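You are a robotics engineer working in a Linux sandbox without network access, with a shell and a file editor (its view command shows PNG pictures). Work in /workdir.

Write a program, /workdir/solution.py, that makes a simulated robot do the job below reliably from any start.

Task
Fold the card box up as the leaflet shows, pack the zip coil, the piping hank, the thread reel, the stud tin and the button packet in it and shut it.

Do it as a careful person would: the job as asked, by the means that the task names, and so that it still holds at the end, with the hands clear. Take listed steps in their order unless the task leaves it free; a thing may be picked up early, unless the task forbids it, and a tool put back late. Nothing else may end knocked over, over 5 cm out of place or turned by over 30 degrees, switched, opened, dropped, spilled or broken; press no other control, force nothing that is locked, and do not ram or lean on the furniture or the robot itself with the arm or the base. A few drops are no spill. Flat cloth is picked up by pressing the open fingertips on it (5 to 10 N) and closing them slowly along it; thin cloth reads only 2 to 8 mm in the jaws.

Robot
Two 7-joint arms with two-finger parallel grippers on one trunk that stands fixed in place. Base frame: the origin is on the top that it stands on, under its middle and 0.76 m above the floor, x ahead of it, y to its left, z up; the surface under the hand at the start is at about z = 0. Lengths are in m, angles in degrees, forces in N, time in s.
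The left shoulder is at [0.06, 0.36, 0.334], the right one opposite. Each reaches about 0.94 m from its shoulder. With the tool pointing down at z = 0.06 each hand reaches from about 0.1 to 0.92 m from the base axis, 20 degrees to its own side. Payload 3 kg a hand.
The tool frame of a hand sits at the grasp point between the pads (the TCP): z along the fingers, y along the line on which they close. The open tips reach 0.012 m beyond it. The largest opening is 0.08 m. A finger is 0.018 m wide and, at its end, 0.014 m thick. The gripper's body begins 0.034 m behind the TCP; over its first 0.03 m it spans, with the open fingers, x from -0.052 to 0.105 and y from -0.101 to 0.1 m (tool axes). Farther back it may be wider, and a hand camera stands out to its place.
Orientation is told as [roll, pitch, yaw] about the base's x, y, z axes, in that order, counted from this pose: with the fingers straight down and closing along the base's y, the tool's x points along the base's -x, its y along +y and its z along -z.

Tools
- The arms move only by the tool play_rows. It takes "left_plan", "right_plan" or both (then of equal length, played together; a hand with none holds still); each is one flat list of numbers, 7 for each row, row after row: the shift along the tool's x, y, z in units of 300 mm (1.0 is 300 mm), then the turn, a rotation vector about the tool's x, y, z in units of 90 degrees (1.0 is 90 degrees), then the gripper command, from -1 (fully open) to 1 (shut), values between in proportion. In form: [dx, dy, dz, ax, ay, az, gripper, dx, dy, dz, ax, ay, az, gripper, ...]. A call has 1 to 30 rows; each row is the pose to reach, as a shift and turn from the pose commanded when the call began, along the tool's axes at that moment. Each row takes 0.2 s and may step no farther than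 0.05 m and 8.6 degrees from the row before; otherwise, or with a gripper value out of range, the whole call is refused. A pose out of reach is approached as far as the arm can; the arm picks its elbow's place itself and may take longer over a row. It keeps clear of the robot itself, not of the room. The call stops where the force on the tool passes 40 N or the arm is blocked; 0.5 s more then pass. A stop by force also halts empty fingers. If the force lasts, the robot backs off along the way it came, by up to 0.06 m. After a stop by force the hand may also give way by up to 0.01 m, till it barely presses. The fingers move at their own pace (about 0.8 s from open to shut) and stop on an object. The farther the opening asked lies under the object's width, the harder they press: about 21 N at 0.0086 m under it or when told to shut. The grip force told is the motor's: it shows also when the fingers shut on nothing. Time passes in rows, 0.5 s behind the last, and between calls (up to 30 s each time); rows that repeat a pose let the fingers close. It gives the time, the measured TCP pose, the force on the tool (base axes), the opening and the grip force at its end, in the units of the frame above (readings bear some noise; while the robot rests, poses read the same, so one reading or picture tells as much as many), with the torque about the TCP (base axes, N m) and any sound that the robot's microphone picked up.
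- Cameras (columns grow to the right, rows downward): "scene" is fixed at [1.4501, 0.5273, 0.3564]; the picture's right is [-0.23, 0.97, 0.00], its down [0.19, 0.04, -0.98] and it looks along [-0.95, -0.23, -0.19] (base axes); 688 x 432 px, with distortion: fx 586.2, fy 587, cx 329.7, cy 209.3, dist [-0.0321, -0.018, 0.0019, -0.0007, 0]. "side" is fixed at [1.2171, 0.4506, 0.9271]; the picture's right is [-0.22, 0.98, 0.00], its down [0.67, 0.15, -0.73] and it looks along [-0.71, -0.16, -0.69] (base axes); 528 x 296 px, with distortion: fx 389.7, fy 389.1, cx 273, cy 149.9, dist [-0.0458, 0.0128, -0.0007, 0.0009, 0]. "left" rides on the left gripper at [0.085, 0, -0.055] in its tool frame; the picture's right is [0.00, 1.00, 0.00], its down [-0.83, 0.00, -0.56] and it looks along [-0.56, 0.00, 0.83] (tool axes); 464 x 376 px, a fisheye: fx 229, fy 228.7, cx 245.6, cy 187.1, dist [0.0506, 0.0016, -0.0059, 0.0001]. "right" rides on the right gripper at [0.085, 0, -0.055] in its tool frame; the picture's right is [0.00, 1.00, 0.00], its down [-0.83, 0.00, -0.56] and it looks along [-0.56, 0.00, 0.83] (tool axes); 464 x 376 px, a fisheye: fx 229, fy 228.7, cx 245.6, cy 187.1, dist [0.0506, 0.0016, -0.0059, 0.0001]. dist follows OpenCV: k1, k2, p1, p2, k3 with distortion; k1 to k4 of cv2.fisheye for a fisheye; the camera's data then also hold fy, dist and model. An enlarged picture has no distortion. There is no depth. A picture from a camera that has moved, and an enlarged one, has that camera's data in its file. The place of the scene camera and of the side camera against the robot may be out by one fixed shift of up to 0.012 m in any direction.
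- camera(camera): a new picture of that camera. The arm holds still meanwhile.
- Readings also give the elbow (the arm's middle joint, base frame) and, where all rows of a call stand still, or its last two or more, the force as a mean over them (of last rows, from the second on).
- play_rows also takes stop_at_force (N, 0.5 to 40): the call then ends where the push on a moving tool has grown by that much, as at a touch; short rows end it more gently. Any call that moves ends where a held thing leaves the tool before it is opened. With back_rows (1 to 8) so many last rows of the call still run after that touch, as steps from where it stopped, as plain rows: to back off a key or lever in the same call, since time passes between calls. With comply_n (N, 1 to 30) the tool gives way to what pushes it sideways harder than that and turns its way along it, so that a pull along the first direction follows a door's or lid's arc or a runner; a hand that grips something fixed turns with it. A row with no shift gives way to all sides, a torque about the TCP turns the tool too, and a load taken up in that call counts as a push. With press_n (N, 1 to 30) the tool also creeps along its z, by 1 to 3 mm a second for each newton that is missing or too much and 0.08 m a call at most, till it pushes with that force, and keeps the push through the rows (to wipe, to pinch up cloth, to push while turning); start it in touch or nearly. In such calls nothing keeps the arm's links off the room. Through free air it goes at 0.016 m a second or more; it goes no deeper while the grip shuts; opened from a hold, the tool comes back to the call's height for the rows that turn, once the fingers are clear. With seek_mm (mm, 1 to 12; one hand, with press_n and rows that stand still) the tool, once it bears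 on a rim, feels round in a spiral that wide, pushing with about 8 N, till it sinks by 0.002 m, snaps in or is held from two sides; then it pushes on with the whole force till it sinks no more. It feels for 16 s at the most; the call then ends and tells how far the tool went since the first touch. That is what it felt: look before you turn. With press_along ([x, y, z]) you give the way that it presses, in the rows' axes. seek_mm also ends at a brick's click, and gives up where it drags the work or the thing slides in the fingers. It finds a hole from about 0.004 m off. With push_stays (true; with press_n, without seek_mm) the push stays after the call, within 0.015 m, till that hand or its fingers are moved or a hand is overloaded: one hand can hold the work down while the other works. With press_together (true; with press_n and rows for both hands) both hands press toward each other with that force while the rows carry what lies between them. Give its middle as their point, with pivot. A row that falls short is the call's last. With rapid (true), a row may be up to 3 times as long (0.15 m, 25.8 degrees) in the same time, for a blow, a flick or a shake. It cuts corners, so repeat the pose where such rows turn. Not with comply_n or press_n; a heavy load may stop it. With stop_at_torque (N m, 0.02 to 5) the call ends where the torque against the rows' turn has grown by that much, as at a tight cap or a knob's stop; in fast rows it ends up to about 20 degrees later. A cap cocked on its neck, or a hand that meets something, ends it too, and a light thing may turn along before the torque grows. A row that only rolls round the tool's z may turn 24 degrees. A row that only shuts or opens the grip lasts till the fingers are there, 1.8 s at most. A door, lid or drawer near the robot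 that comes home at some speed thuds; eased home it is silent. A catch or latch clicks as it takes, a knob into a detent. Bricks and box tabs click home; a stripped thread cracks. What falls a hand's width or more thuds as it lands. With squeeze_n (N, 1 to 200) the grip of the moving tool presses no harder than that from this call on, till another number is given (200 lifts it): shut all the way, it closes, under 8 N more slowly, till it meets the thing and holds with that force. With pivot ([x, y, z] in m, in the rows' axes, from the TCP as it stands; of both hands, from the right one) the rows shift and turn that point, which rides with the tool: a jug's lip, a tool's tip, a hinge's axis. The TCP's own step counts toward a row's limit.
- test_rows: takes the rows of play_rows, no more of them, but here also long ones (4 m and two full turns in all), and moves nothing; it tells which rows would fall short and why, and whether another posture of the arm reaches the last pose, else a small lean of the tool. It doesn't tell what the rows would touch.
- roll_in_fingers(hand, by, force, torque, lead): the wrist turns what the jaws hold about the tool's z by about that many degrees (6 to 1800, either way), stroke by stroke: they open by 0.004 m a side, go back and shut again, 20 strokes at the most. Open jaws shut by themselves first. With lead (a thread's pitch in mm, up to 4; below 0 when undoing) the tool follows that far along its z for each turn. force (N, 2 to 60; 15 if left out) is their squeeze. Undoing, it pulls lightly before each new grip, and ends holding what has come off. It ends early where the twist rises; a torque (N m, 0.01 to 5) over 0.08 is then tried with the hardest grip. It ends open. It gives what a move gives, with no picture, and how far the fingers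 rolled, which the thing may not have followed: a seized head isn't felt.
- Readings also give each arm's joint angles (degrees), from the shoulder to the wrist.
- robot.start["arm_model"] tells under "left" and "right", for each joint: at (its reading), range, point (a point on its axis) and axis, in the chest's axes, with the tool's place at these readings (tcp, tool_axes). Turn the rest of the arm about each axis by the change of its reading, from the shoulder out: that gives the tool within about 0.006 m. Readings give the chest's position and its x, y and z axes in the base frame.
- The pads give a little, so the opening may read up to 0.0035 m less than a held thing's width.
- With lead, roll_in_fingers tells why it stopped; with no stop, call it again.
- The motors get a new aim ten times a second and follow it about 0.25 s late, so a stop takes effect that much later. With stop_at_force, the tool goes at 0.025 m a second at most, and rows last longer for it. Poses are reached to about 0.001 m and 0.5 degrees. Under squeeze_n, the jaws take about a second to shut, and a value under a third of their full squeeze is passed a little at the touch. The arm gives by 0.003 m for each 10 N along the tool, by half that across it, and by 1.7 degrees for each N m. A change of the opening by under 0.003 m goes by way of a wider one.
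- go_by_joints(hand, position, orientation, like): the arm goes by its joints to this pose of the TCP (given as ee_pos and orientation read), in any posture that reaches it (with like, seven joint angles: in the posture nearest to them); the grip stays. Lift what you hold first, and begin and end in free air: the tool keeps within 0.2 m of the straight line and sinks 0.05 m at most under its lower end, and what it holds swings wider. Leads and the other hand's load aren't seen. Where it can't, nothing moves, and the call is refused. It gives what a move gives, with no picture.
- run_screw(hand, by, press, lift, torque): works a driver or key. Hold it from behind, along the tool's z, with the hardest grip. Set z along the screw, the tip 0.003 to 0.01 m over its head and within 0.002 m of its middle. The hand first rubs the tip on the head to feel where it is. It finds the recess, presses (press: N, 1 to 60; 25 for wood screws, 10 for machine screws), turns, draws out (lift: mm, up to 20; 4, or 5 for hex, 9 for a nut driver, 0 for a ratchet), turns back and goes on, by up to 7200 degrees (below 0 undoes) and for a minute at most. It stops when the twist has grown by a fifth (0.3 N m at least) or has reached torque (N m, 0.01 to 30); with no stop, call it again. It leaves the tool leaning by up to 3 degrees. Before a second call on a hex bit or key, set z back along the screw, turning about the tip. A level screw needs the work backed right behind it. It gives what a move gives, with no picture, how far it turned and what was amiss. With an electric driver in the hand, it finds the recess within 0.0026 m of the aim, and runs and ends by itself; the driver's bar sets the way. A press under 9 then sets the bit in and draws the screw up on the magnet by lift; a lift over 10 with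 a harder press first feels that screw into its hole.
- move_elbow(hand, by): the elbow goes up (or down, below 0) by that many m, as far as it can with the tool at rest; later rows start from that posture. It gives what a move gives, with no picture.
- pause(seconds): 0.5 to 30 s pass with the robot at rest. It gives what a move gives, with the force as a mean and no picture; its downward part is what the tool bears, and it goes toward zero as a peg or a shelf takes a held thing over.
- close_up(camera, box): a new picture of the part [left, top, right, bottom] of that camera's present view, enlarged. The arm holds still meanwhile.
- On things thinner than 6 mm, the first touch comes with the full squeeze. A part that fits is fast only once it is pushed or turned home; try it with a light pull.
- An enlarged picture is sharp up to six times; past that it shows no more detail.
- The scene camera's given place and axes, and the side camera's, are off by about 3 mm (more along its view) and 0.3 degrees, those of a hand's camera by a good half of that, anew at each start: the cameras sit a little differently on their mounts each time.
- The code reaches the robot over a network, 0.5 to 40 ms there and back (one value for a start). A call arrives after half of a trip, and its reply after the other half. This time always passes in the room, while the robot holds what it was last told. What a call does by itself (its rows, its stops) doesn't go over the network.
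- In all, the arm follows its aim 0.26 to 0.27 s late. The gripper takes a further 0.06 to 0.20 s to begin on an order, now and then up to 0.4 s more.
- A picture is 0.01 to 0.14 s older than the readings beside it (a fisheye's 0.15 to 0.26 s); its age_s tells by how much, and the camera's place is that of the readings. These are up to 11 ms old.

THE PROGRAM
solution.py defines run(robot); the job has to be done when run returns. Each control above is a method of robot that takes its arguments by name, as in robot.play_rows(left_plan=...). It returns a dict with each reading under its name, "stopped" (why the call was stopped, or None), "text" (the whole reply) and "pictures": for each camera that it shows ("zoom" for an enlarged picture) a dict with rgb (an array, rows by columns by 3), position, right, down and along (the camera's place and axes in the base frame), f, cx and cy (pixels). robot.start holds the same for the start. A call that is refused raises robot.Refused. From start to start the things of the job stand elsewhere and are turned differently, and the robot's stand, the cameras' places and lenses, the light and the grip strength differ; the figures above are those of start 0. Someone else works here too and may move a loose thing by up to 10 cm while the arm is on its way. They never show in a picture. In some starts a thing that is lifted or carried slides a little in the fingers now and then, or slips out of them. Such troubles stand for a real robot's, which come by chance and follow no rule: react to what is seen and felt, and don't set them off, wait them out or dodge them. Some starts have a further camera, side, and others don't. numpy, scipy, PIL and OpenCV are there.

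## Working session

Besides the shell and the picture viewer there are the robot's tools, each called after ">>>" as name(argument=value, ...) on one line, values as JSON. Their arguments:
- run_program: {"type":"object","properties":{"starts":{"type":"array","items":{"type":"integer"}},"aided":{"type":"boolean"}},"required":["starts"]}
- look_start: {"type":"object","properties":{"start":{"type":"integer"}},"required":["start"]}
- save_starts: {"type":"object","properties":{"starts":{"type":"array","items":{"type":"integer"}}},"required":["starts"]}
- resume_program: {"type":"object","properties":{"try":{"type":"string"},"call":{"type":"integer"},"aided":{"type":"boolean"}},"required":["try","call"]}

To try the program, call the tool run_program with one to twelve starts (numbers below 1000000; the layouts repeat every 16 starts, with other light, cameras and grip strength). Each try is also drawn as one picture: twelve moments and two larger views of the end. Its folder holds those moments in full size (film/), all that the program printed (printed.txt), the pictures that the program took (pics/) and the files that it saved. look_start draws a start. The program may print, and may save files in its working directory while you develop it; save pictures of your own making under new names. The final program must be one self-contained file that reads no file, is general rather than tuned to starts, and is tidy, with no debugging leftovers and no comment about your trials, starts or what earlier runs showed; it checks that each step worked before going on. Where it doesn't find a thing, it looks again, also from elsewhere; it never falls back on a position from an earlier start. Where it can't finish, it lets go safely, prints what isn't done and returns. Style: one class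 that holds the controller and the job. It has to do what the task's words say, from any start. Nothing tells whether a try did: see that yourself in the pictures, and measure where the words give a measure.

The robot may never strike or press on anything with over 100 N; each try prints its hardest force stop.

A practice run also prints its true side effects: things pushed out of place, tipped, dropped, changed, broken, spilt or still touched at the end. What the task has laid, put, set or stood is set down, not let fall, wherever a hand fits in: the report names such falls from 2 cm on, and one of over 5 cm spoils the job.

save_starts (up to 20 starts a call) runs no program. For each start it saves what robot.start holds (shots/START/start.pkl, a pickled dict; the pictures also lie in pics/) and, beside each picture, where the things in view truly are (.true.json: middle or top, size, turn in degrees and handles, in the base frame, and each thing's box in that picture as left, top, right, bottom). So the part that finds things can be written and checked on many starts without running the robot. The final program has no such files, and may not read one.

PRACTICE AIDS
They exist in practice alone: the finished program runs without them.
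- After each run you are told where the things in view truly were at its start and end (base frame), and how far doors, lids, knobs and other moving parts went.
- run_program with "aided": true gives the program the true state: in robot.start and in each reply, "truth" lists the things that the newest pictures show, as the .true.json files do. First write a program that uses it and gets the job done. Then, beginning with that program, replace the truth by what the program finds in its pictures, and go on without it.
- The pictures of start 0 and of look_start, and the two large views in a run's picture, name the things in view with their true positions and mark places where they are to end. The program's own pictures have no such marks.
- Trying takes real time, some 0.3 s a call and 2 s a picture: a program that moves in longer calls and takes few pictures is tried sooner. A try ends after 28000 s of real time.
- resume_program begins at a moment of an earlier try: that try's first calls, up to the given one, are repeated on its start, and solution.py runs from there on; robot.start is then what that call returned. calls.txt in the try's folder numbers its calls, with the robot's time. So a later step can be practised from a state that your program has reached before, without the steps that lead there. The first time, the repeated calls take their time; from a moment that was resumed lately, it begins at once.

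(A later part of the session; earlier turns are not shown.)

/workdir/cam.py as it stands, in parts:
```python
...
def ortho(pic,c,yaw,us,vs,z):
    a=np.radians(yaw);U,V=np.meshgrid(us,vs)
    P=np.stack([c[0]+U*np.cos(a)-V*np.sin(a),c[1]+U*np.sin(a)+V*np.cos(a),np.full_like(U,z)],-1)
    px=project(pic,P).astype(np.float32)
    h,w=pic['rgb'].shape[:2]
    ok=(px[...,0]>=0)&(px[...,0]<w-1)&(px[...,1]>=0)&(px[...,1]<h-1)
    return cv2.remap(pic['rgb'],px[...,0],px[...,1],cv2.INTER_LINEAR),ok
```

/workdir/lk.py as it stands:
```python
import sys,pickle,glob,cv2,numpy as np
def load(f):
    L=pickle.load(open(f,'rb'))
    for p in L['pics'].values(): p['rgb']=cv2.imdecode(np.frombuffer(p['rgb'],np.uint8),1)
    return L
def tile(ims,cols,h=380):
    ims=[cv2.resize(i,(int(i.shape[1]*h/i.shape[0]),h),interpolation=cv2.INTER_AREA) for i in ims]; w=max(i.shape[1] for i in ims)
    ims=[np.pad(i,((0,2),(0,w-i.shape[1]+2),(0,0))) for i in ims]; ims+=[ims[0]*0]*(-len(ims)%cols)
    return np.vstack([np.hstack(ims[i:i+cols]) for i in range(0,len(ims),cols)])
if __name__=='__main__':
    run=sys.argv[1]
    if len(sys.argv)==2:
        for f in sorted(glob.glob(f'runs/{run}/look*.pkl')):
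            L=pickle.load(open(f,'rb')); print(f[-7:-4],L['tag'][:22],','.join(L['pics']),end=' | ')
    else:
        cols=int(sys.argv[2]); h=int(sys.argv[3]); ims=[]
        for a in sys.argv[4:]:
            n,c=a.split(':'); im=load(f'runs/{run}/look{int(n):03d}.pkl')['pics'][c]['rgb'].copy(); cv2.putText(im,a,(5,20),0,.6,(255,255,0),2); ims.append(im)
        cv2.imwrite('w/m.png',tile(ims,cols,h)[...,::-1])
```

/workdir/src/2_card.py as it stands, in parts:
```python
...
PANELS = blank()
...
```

View /workdir/w/m.png

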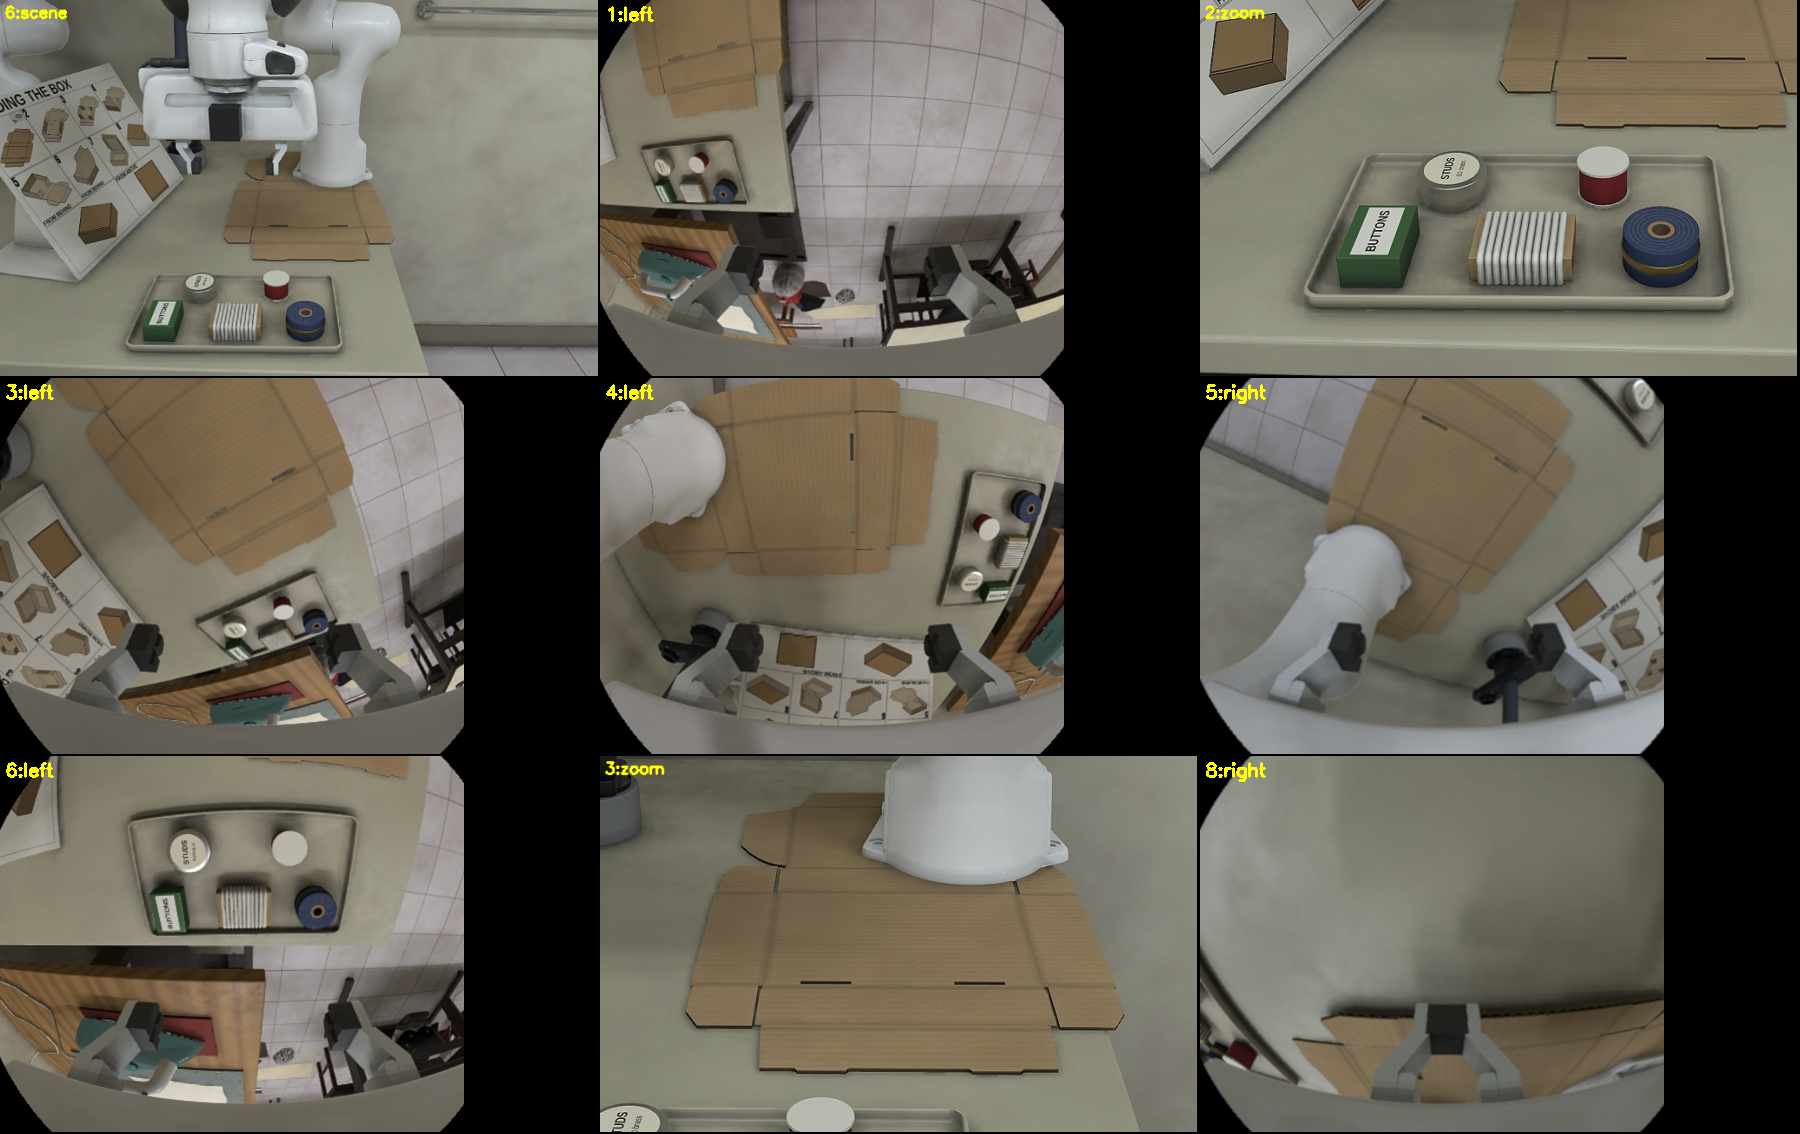

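```bash
cd /workdir; python3 lk.py 073_start34 4 330 14:zoom 14:left 14:right 17:zoom 20:zoom 20:left 20:right 30:zoom 33:zoom 33:left 33:right 32:right 48:zoom 48:right 56:zoom 56:right; cp w/m.png w/m1.png; python3 lk.py 073_start34 4 330 61:zoom 61:left 61:right 63:left 63:zoom 64:left 65:left 65:zoom 77:left 78:left 78:zoom 81:zoom 81:left 81:right 90:zoom 91:zoom
```

```text
(no output)
```

View /workdir/w/m1.png

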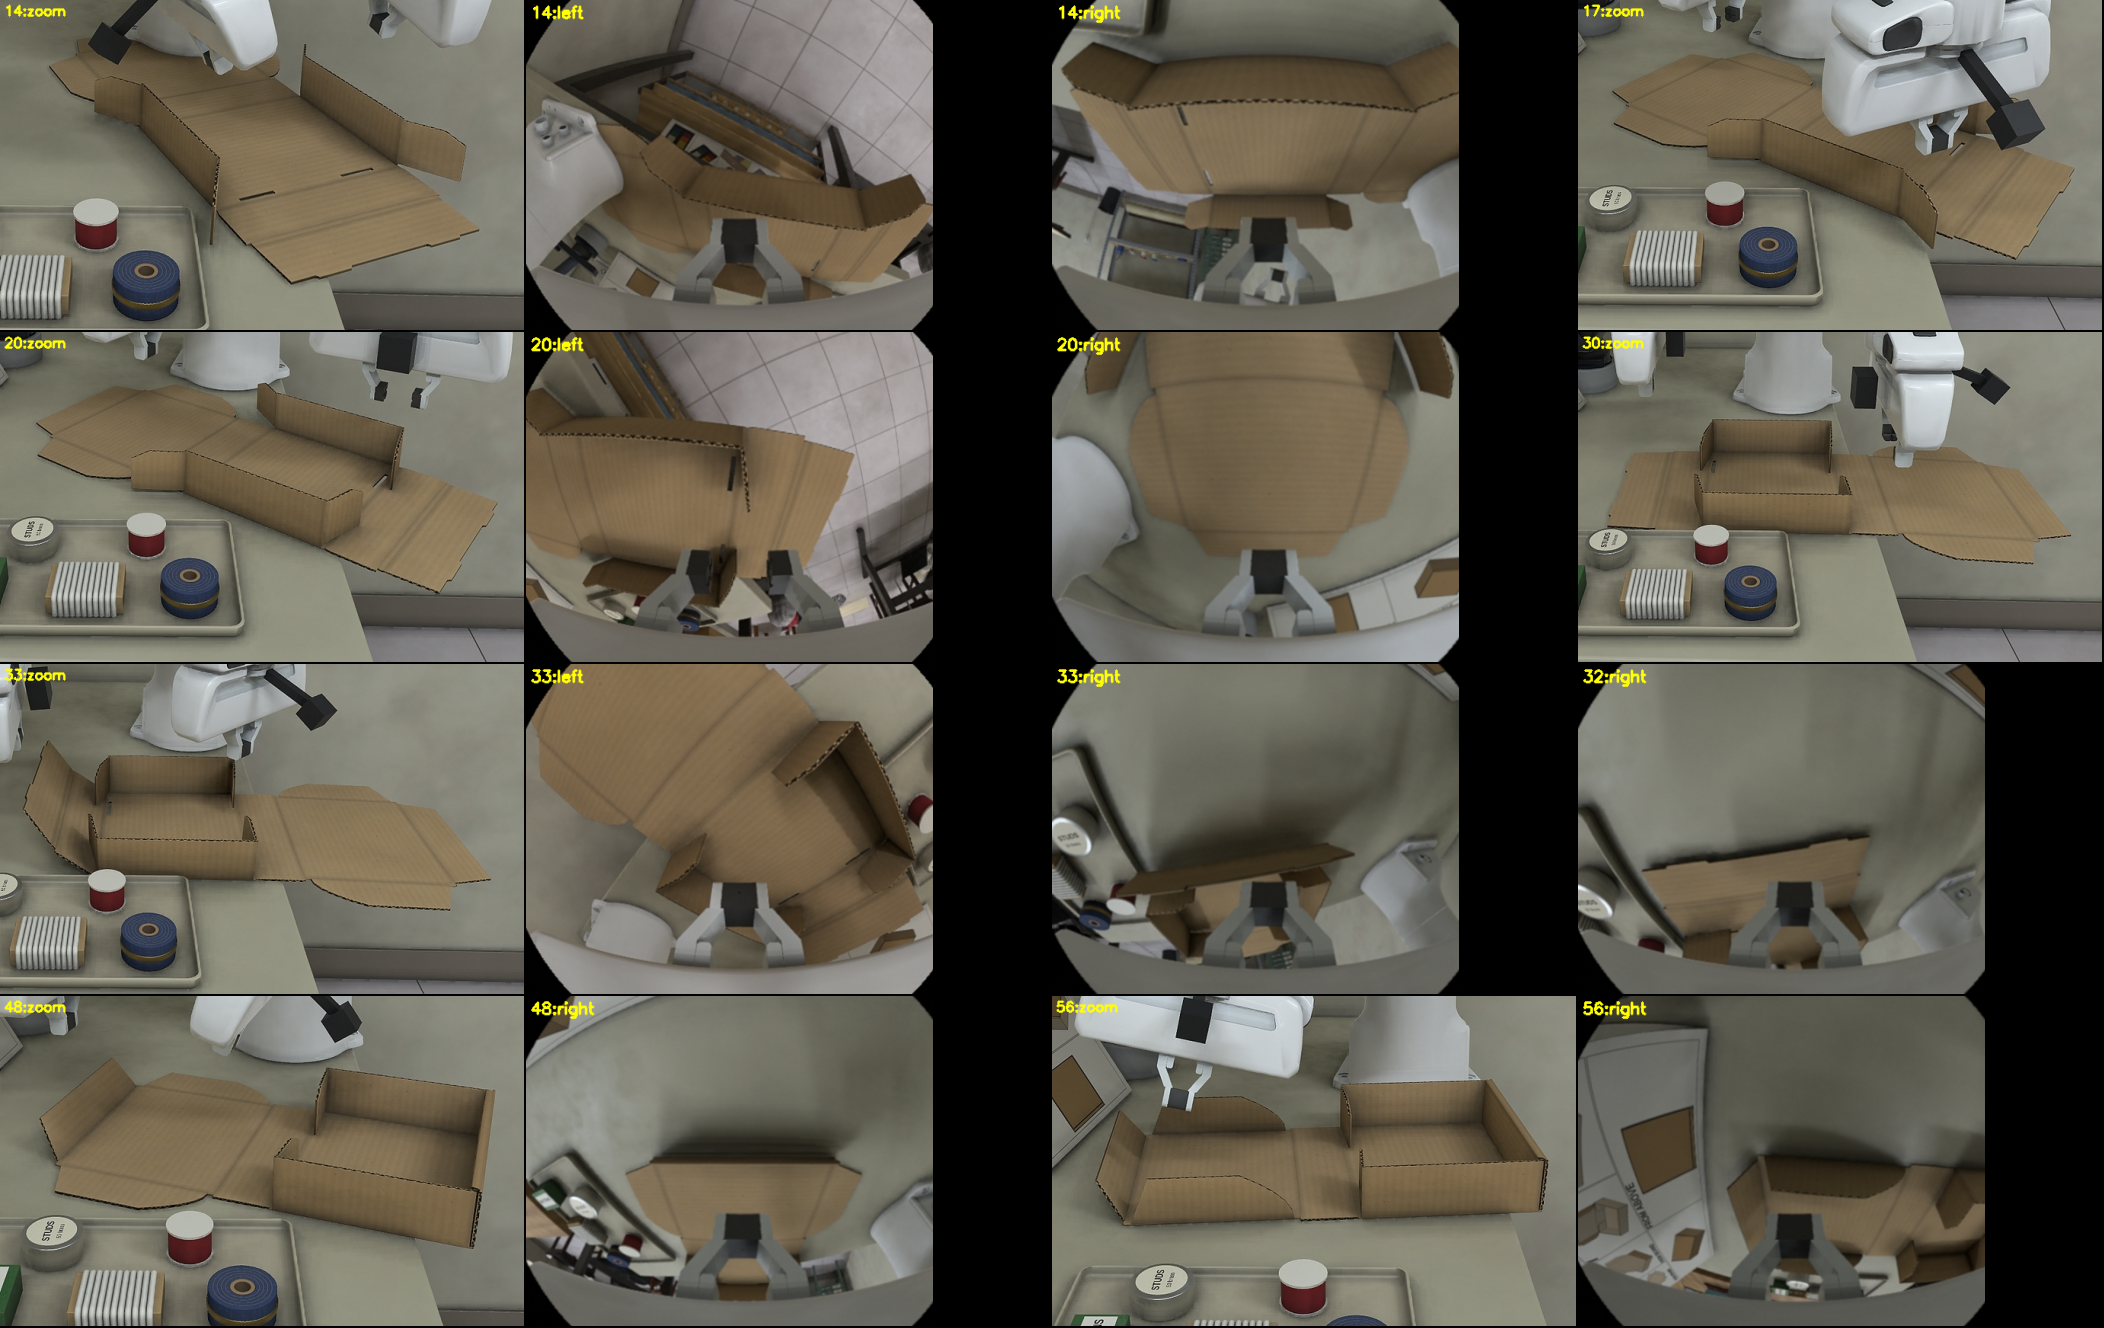

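View /workdir/w/m.png

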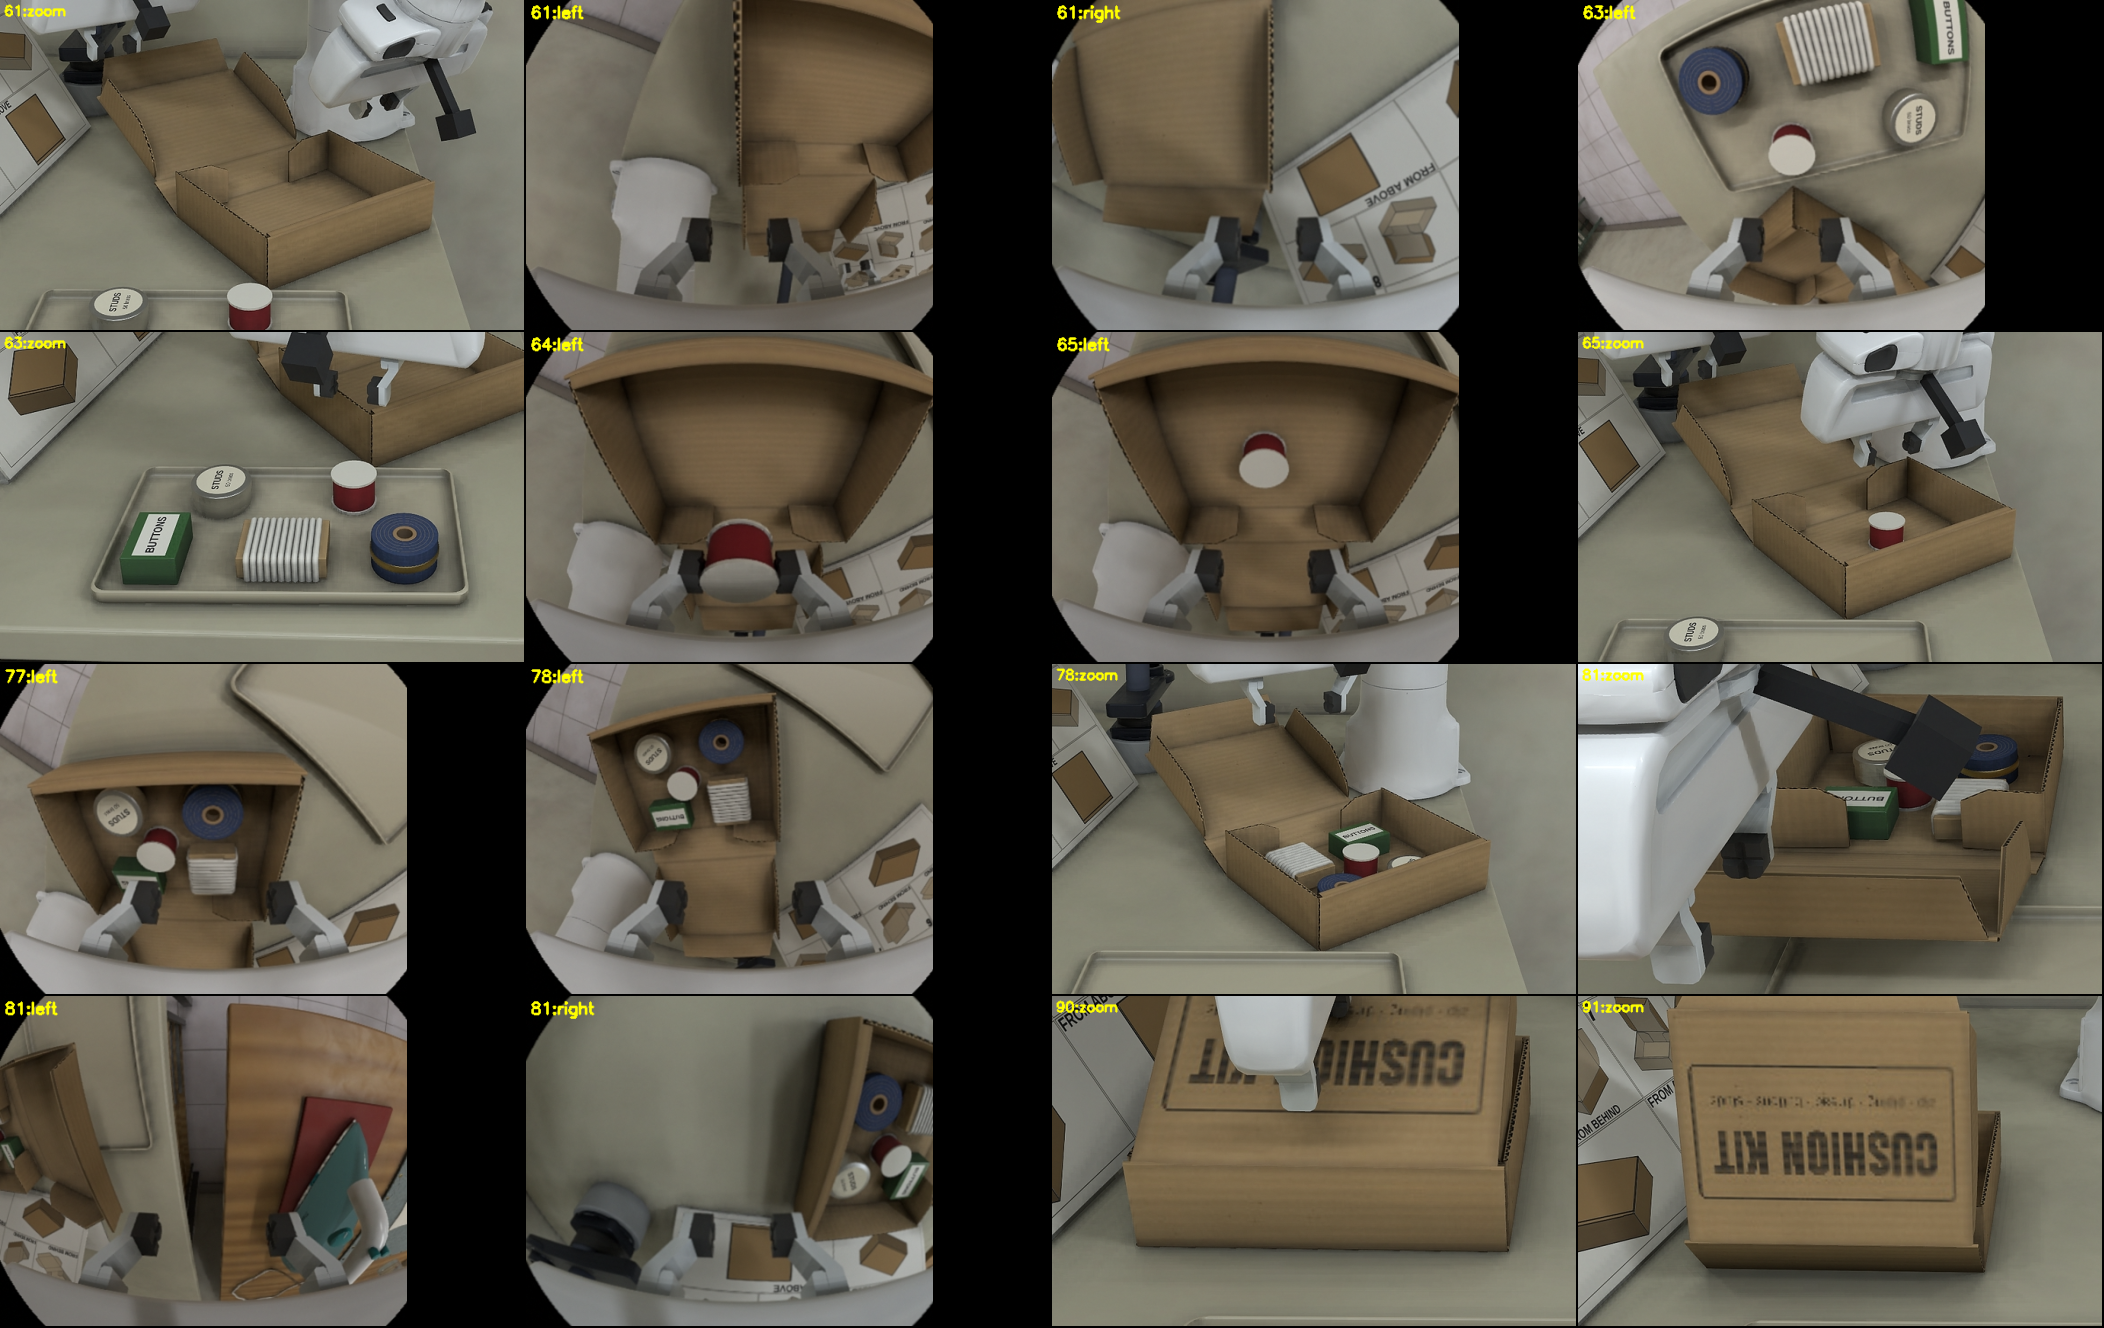

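```bash
cd /workdir; cat w/dry.log; tail -n 3 w/f/13.txt w/f/15.txt; cat > t.py <<'E'
import lk,cam,cv2,numpy as np,json
out=[]
for run,n in (('073_start34',4),('073_start32',5),('073_start40',3)):
    L=lk.load(f'runs/{run}/look{n:03d}.pkl'); b=L['truth']['card box']; p=[v for k,v in L['pics'].items() if k!='zoom'][0]
    us=np.arange(-.37,.22,.0005); vs=np.arange(-.17,.17,.0005)
    im,ok=cam.ortho(p,b['centre'],b['yaw']-90,us,vs,.003); out.append(im)
L=lk.load('runs/073_start34/look049.pkl')
print({k:(v if k in('card box','leaflet','notions tray','piping hank','card box lid') else 0) for k,v in lk.load('runs/073_start34/look006.pkl')['truth'].items()})
cv2.imwrite('w/m1.png',np.vstack(out)[...,::-1])
out=[]
for run in ('073_start34','073_start32','073_start40'):
    L=lk.load(f'runs/{run}/look006.pkl'); row=[]
    for n in ('thread reel','piping hank','button packet','zip coil','stud tin'):
        b=L['truth'][n]; us=np.arange(-.045,.045,.0003)
        im,ok=cam.ortho(L['pics']['left'],b['centre'],b['yaw'],us,us,.004+b['size'][2]); row.append(im)
        if run.endswith('34'): print(n,b)
    out.append(np.hstack(row))
cv2.imwrite('w/m.png',np.vstack(out)[...,::-1])
E
timeout 100 python3 t.py
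```

```text
==> w/f/13.txt <==
   t=711 cpu=87 [  0.375   0.355 240.   ]
   t=713 cpu=87 [  0.375   0.355 240.   ]
ok

==> w/f/15.txt <==
   t=727 cpu=85 [  0.315   0.13  222.   ]
   t=735 cpu=85 [  0.315   0.13  222.   ]
ok
{'card box': {'name': 'card box', 'centre': [0.235, 0.299, 0.002], 'size': [0.203, 0.173, 0.003], 'yaw': 91.0, 'tilt': 0, 'foot_top_z': [0.0, 0.003]}, 'zip coil': 0, 'card box inside': 0, 'piping hank': {'name': 'piping hank', 'centre': [0.609, 0.203, 0.016], 'size': [0.052, 0.066, 0.024], 'yaw': -179.0, 'tilt': 0, 'foot_top_z': [0.004, 0.028]}, 'thread reel': 0, 'stud tin': 0, 'button packet': 0, 'notions tray': {'name': 'notions tray', 'centre': [0.573, 0.203, 0.006], 'size': [0.16, 0.27, 0.012], 'yaw': -179.0, 'tilt': 0, 'foot_top_z': [0.0, 0.012]}, 'card box inner wall': 0, 'card box wall top': 0, 'card box left front ear': 0, 'card box front wall': 0, 'card box right front ear': 0, 'card box left side': 0, 'leaflet': {'name': 'leaflet', 'centre': [0.289, -0.112, 0.133], 'size': [0.42, 0.193, 0.265], 'yaw': 171.0, 'tilt': 0, 'foot_top_z': [0.0, 0.265]}, 'iron heat dial': 0}
thread reel {'name': 'thread reel', 'centre': [0.532, 0.252, 0.018], 'size': [0.038, 0.038, 0.028], 'yaw': -179.0, 'tilt': 0, 'foot_top_z': [0.004, 0.032]}
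piping hank {'name': 'piping hank', 'centre': [0.609, 0.203, 0.016], 'size': [0.052, 0.066, 0.024], 'yaw': -179.0, 'tilt': 0, 'foot_top_z': [0.004, 0.028]}
button packet {'name': 'button packet', 'centre': [0.611, 0.108, 0.016], 'size': [0.055, 0.04, 0.024], 'yaw': -179.0, 'tilt': 0, 'foot_top_z': [0.004, 0.028]}
zip coil {'name': 'zip coil', 'centre': [0.607, 0.293, 0.017], 'size': [0.05, 0.05, 0.026], 'yaw': -179.0, 'tilt': 0, 'foot_top_z': [0.004, 0.03]}
stud tin {'name': 'stud tin', 'centre': [0.536, 0.142, 0.015], 'size': [0.05, 0.05, 0.022], 'yaw': -179.0, 'tilt': 0, 'foot_top_z': [0.004, 0.026]}
```

View /workdir/w/m.png

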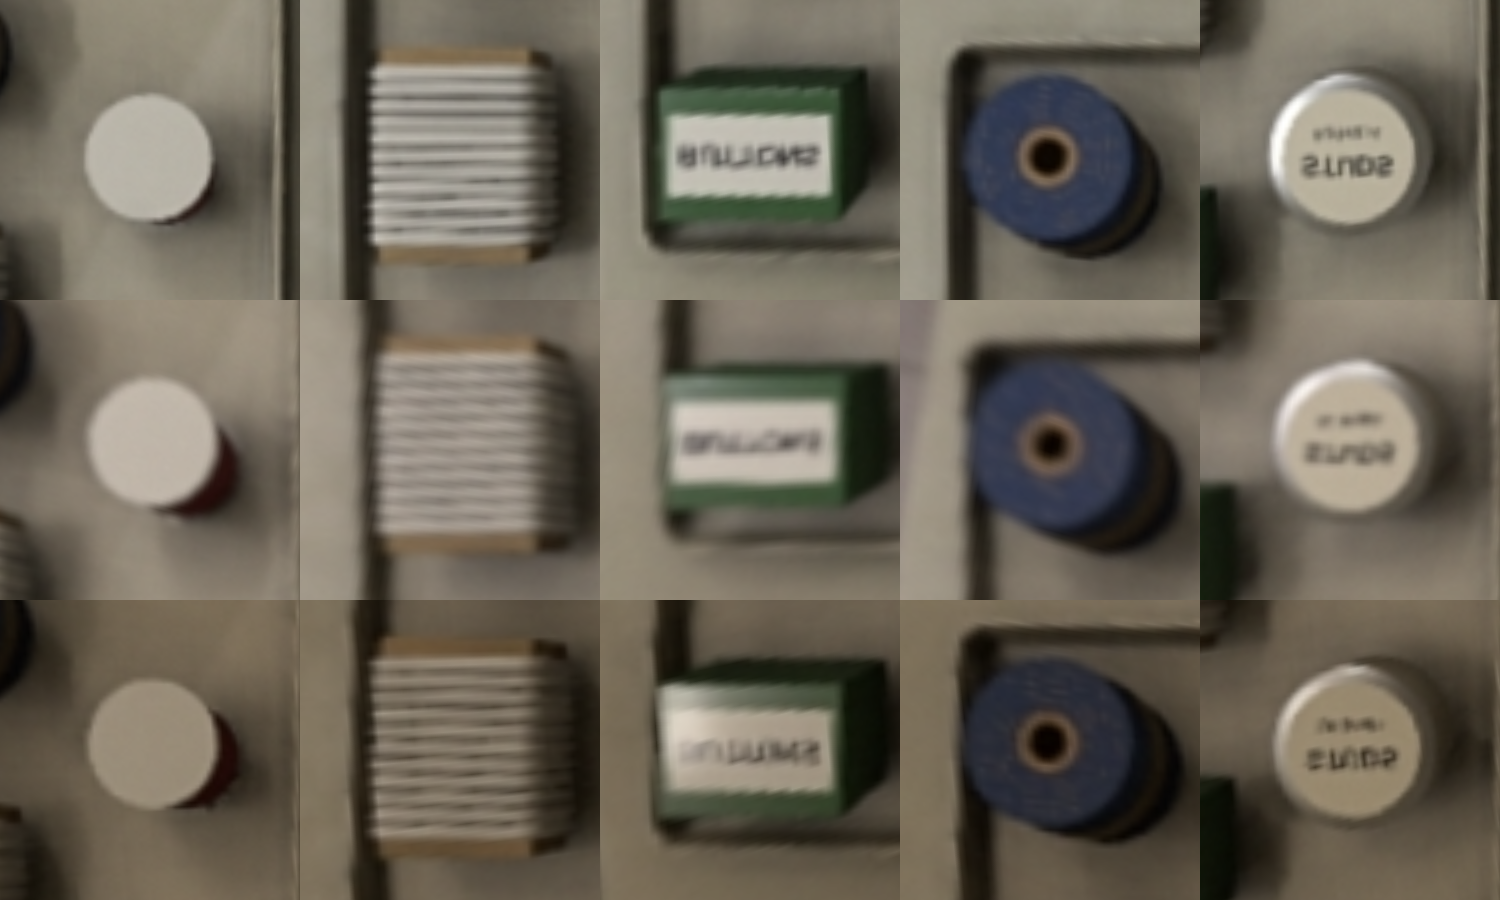

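```bash
cd /workdir; cat > t.py <<'E'
import lk,cam,cv2,numpy as np,json
exec(open('src/1_arm.py').read()+open('src/2_card.py').read())
out=[]
for run,n,c,us in (('073_start34',20,'right',np.arange(-.37,-.07,.0003)),('073_start34',4,'left',np.arange(-.09,.21,.0003))):
    L=lk.load(f'runs/{run}/look{n:03d}.pkl'); b=L['truth']['card box']; p=L['pics'][c]
    t=L['truth']['card box lid' if n==20 else 'card box inner wall']; d=np.array(t['pivot'])-b['centre']; print(b,t)
    vs=np.arange(-.17,.17,.0003)
    im,ok=cam.ortho(p,b['centre'],b['yaw']-90,us,vs,.003)
    for name,(_,_,_,o) in PANELS.items():
        cv2.polylines(im,[(((o-[us[0],vs[0]])/.0003)*16).astype(np.int32)],True,(0,255,255),1,cv2.LINE_AA,4)
    out.append(im)
cv2.imwrite('w/m.png',np.hstack(out)[...,::-1])
E
timeout 100 python3 t.py
```

```text
{'name': 'card box', 'centre': [0.391, 0.416, 0.002], 'size': [0.203, 0.173, 0.003], 'yaw': 144.0, 'tilt': 0, 'foot_top_z': [0.0, 0.003]} {'name': 'card box lid', 'centre': [0.26, 0.238, 0.002], 'moves': 'turns', 'axis': [-0.81, 0.59, 0.0], 'pivot': [0.309, 0.304, 0.002], 'now': 0.0, 'shut_open': [90.0, 0.0]}
{'name': 'card box', 'centre': [0.235, 0.299, 0.002], 'size': [0.203, 0.173, 0.003], 'yaw': 91.0, 'tilt': 0, 'foot_top_z': [0.0, 0.003]} {'name': 'card box inner wall', 'centre': [0.407, 0.302, 0.002], 'handles': [[0.426, 0.303, 0.002]], 'moves': 'turns', 'axis': [0.02, -1.0, 0.0], 'pivot': [0.381, 0.302, 0.002], 'now': -0.0, 'shut_open': [90.0, 0.0]}
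```

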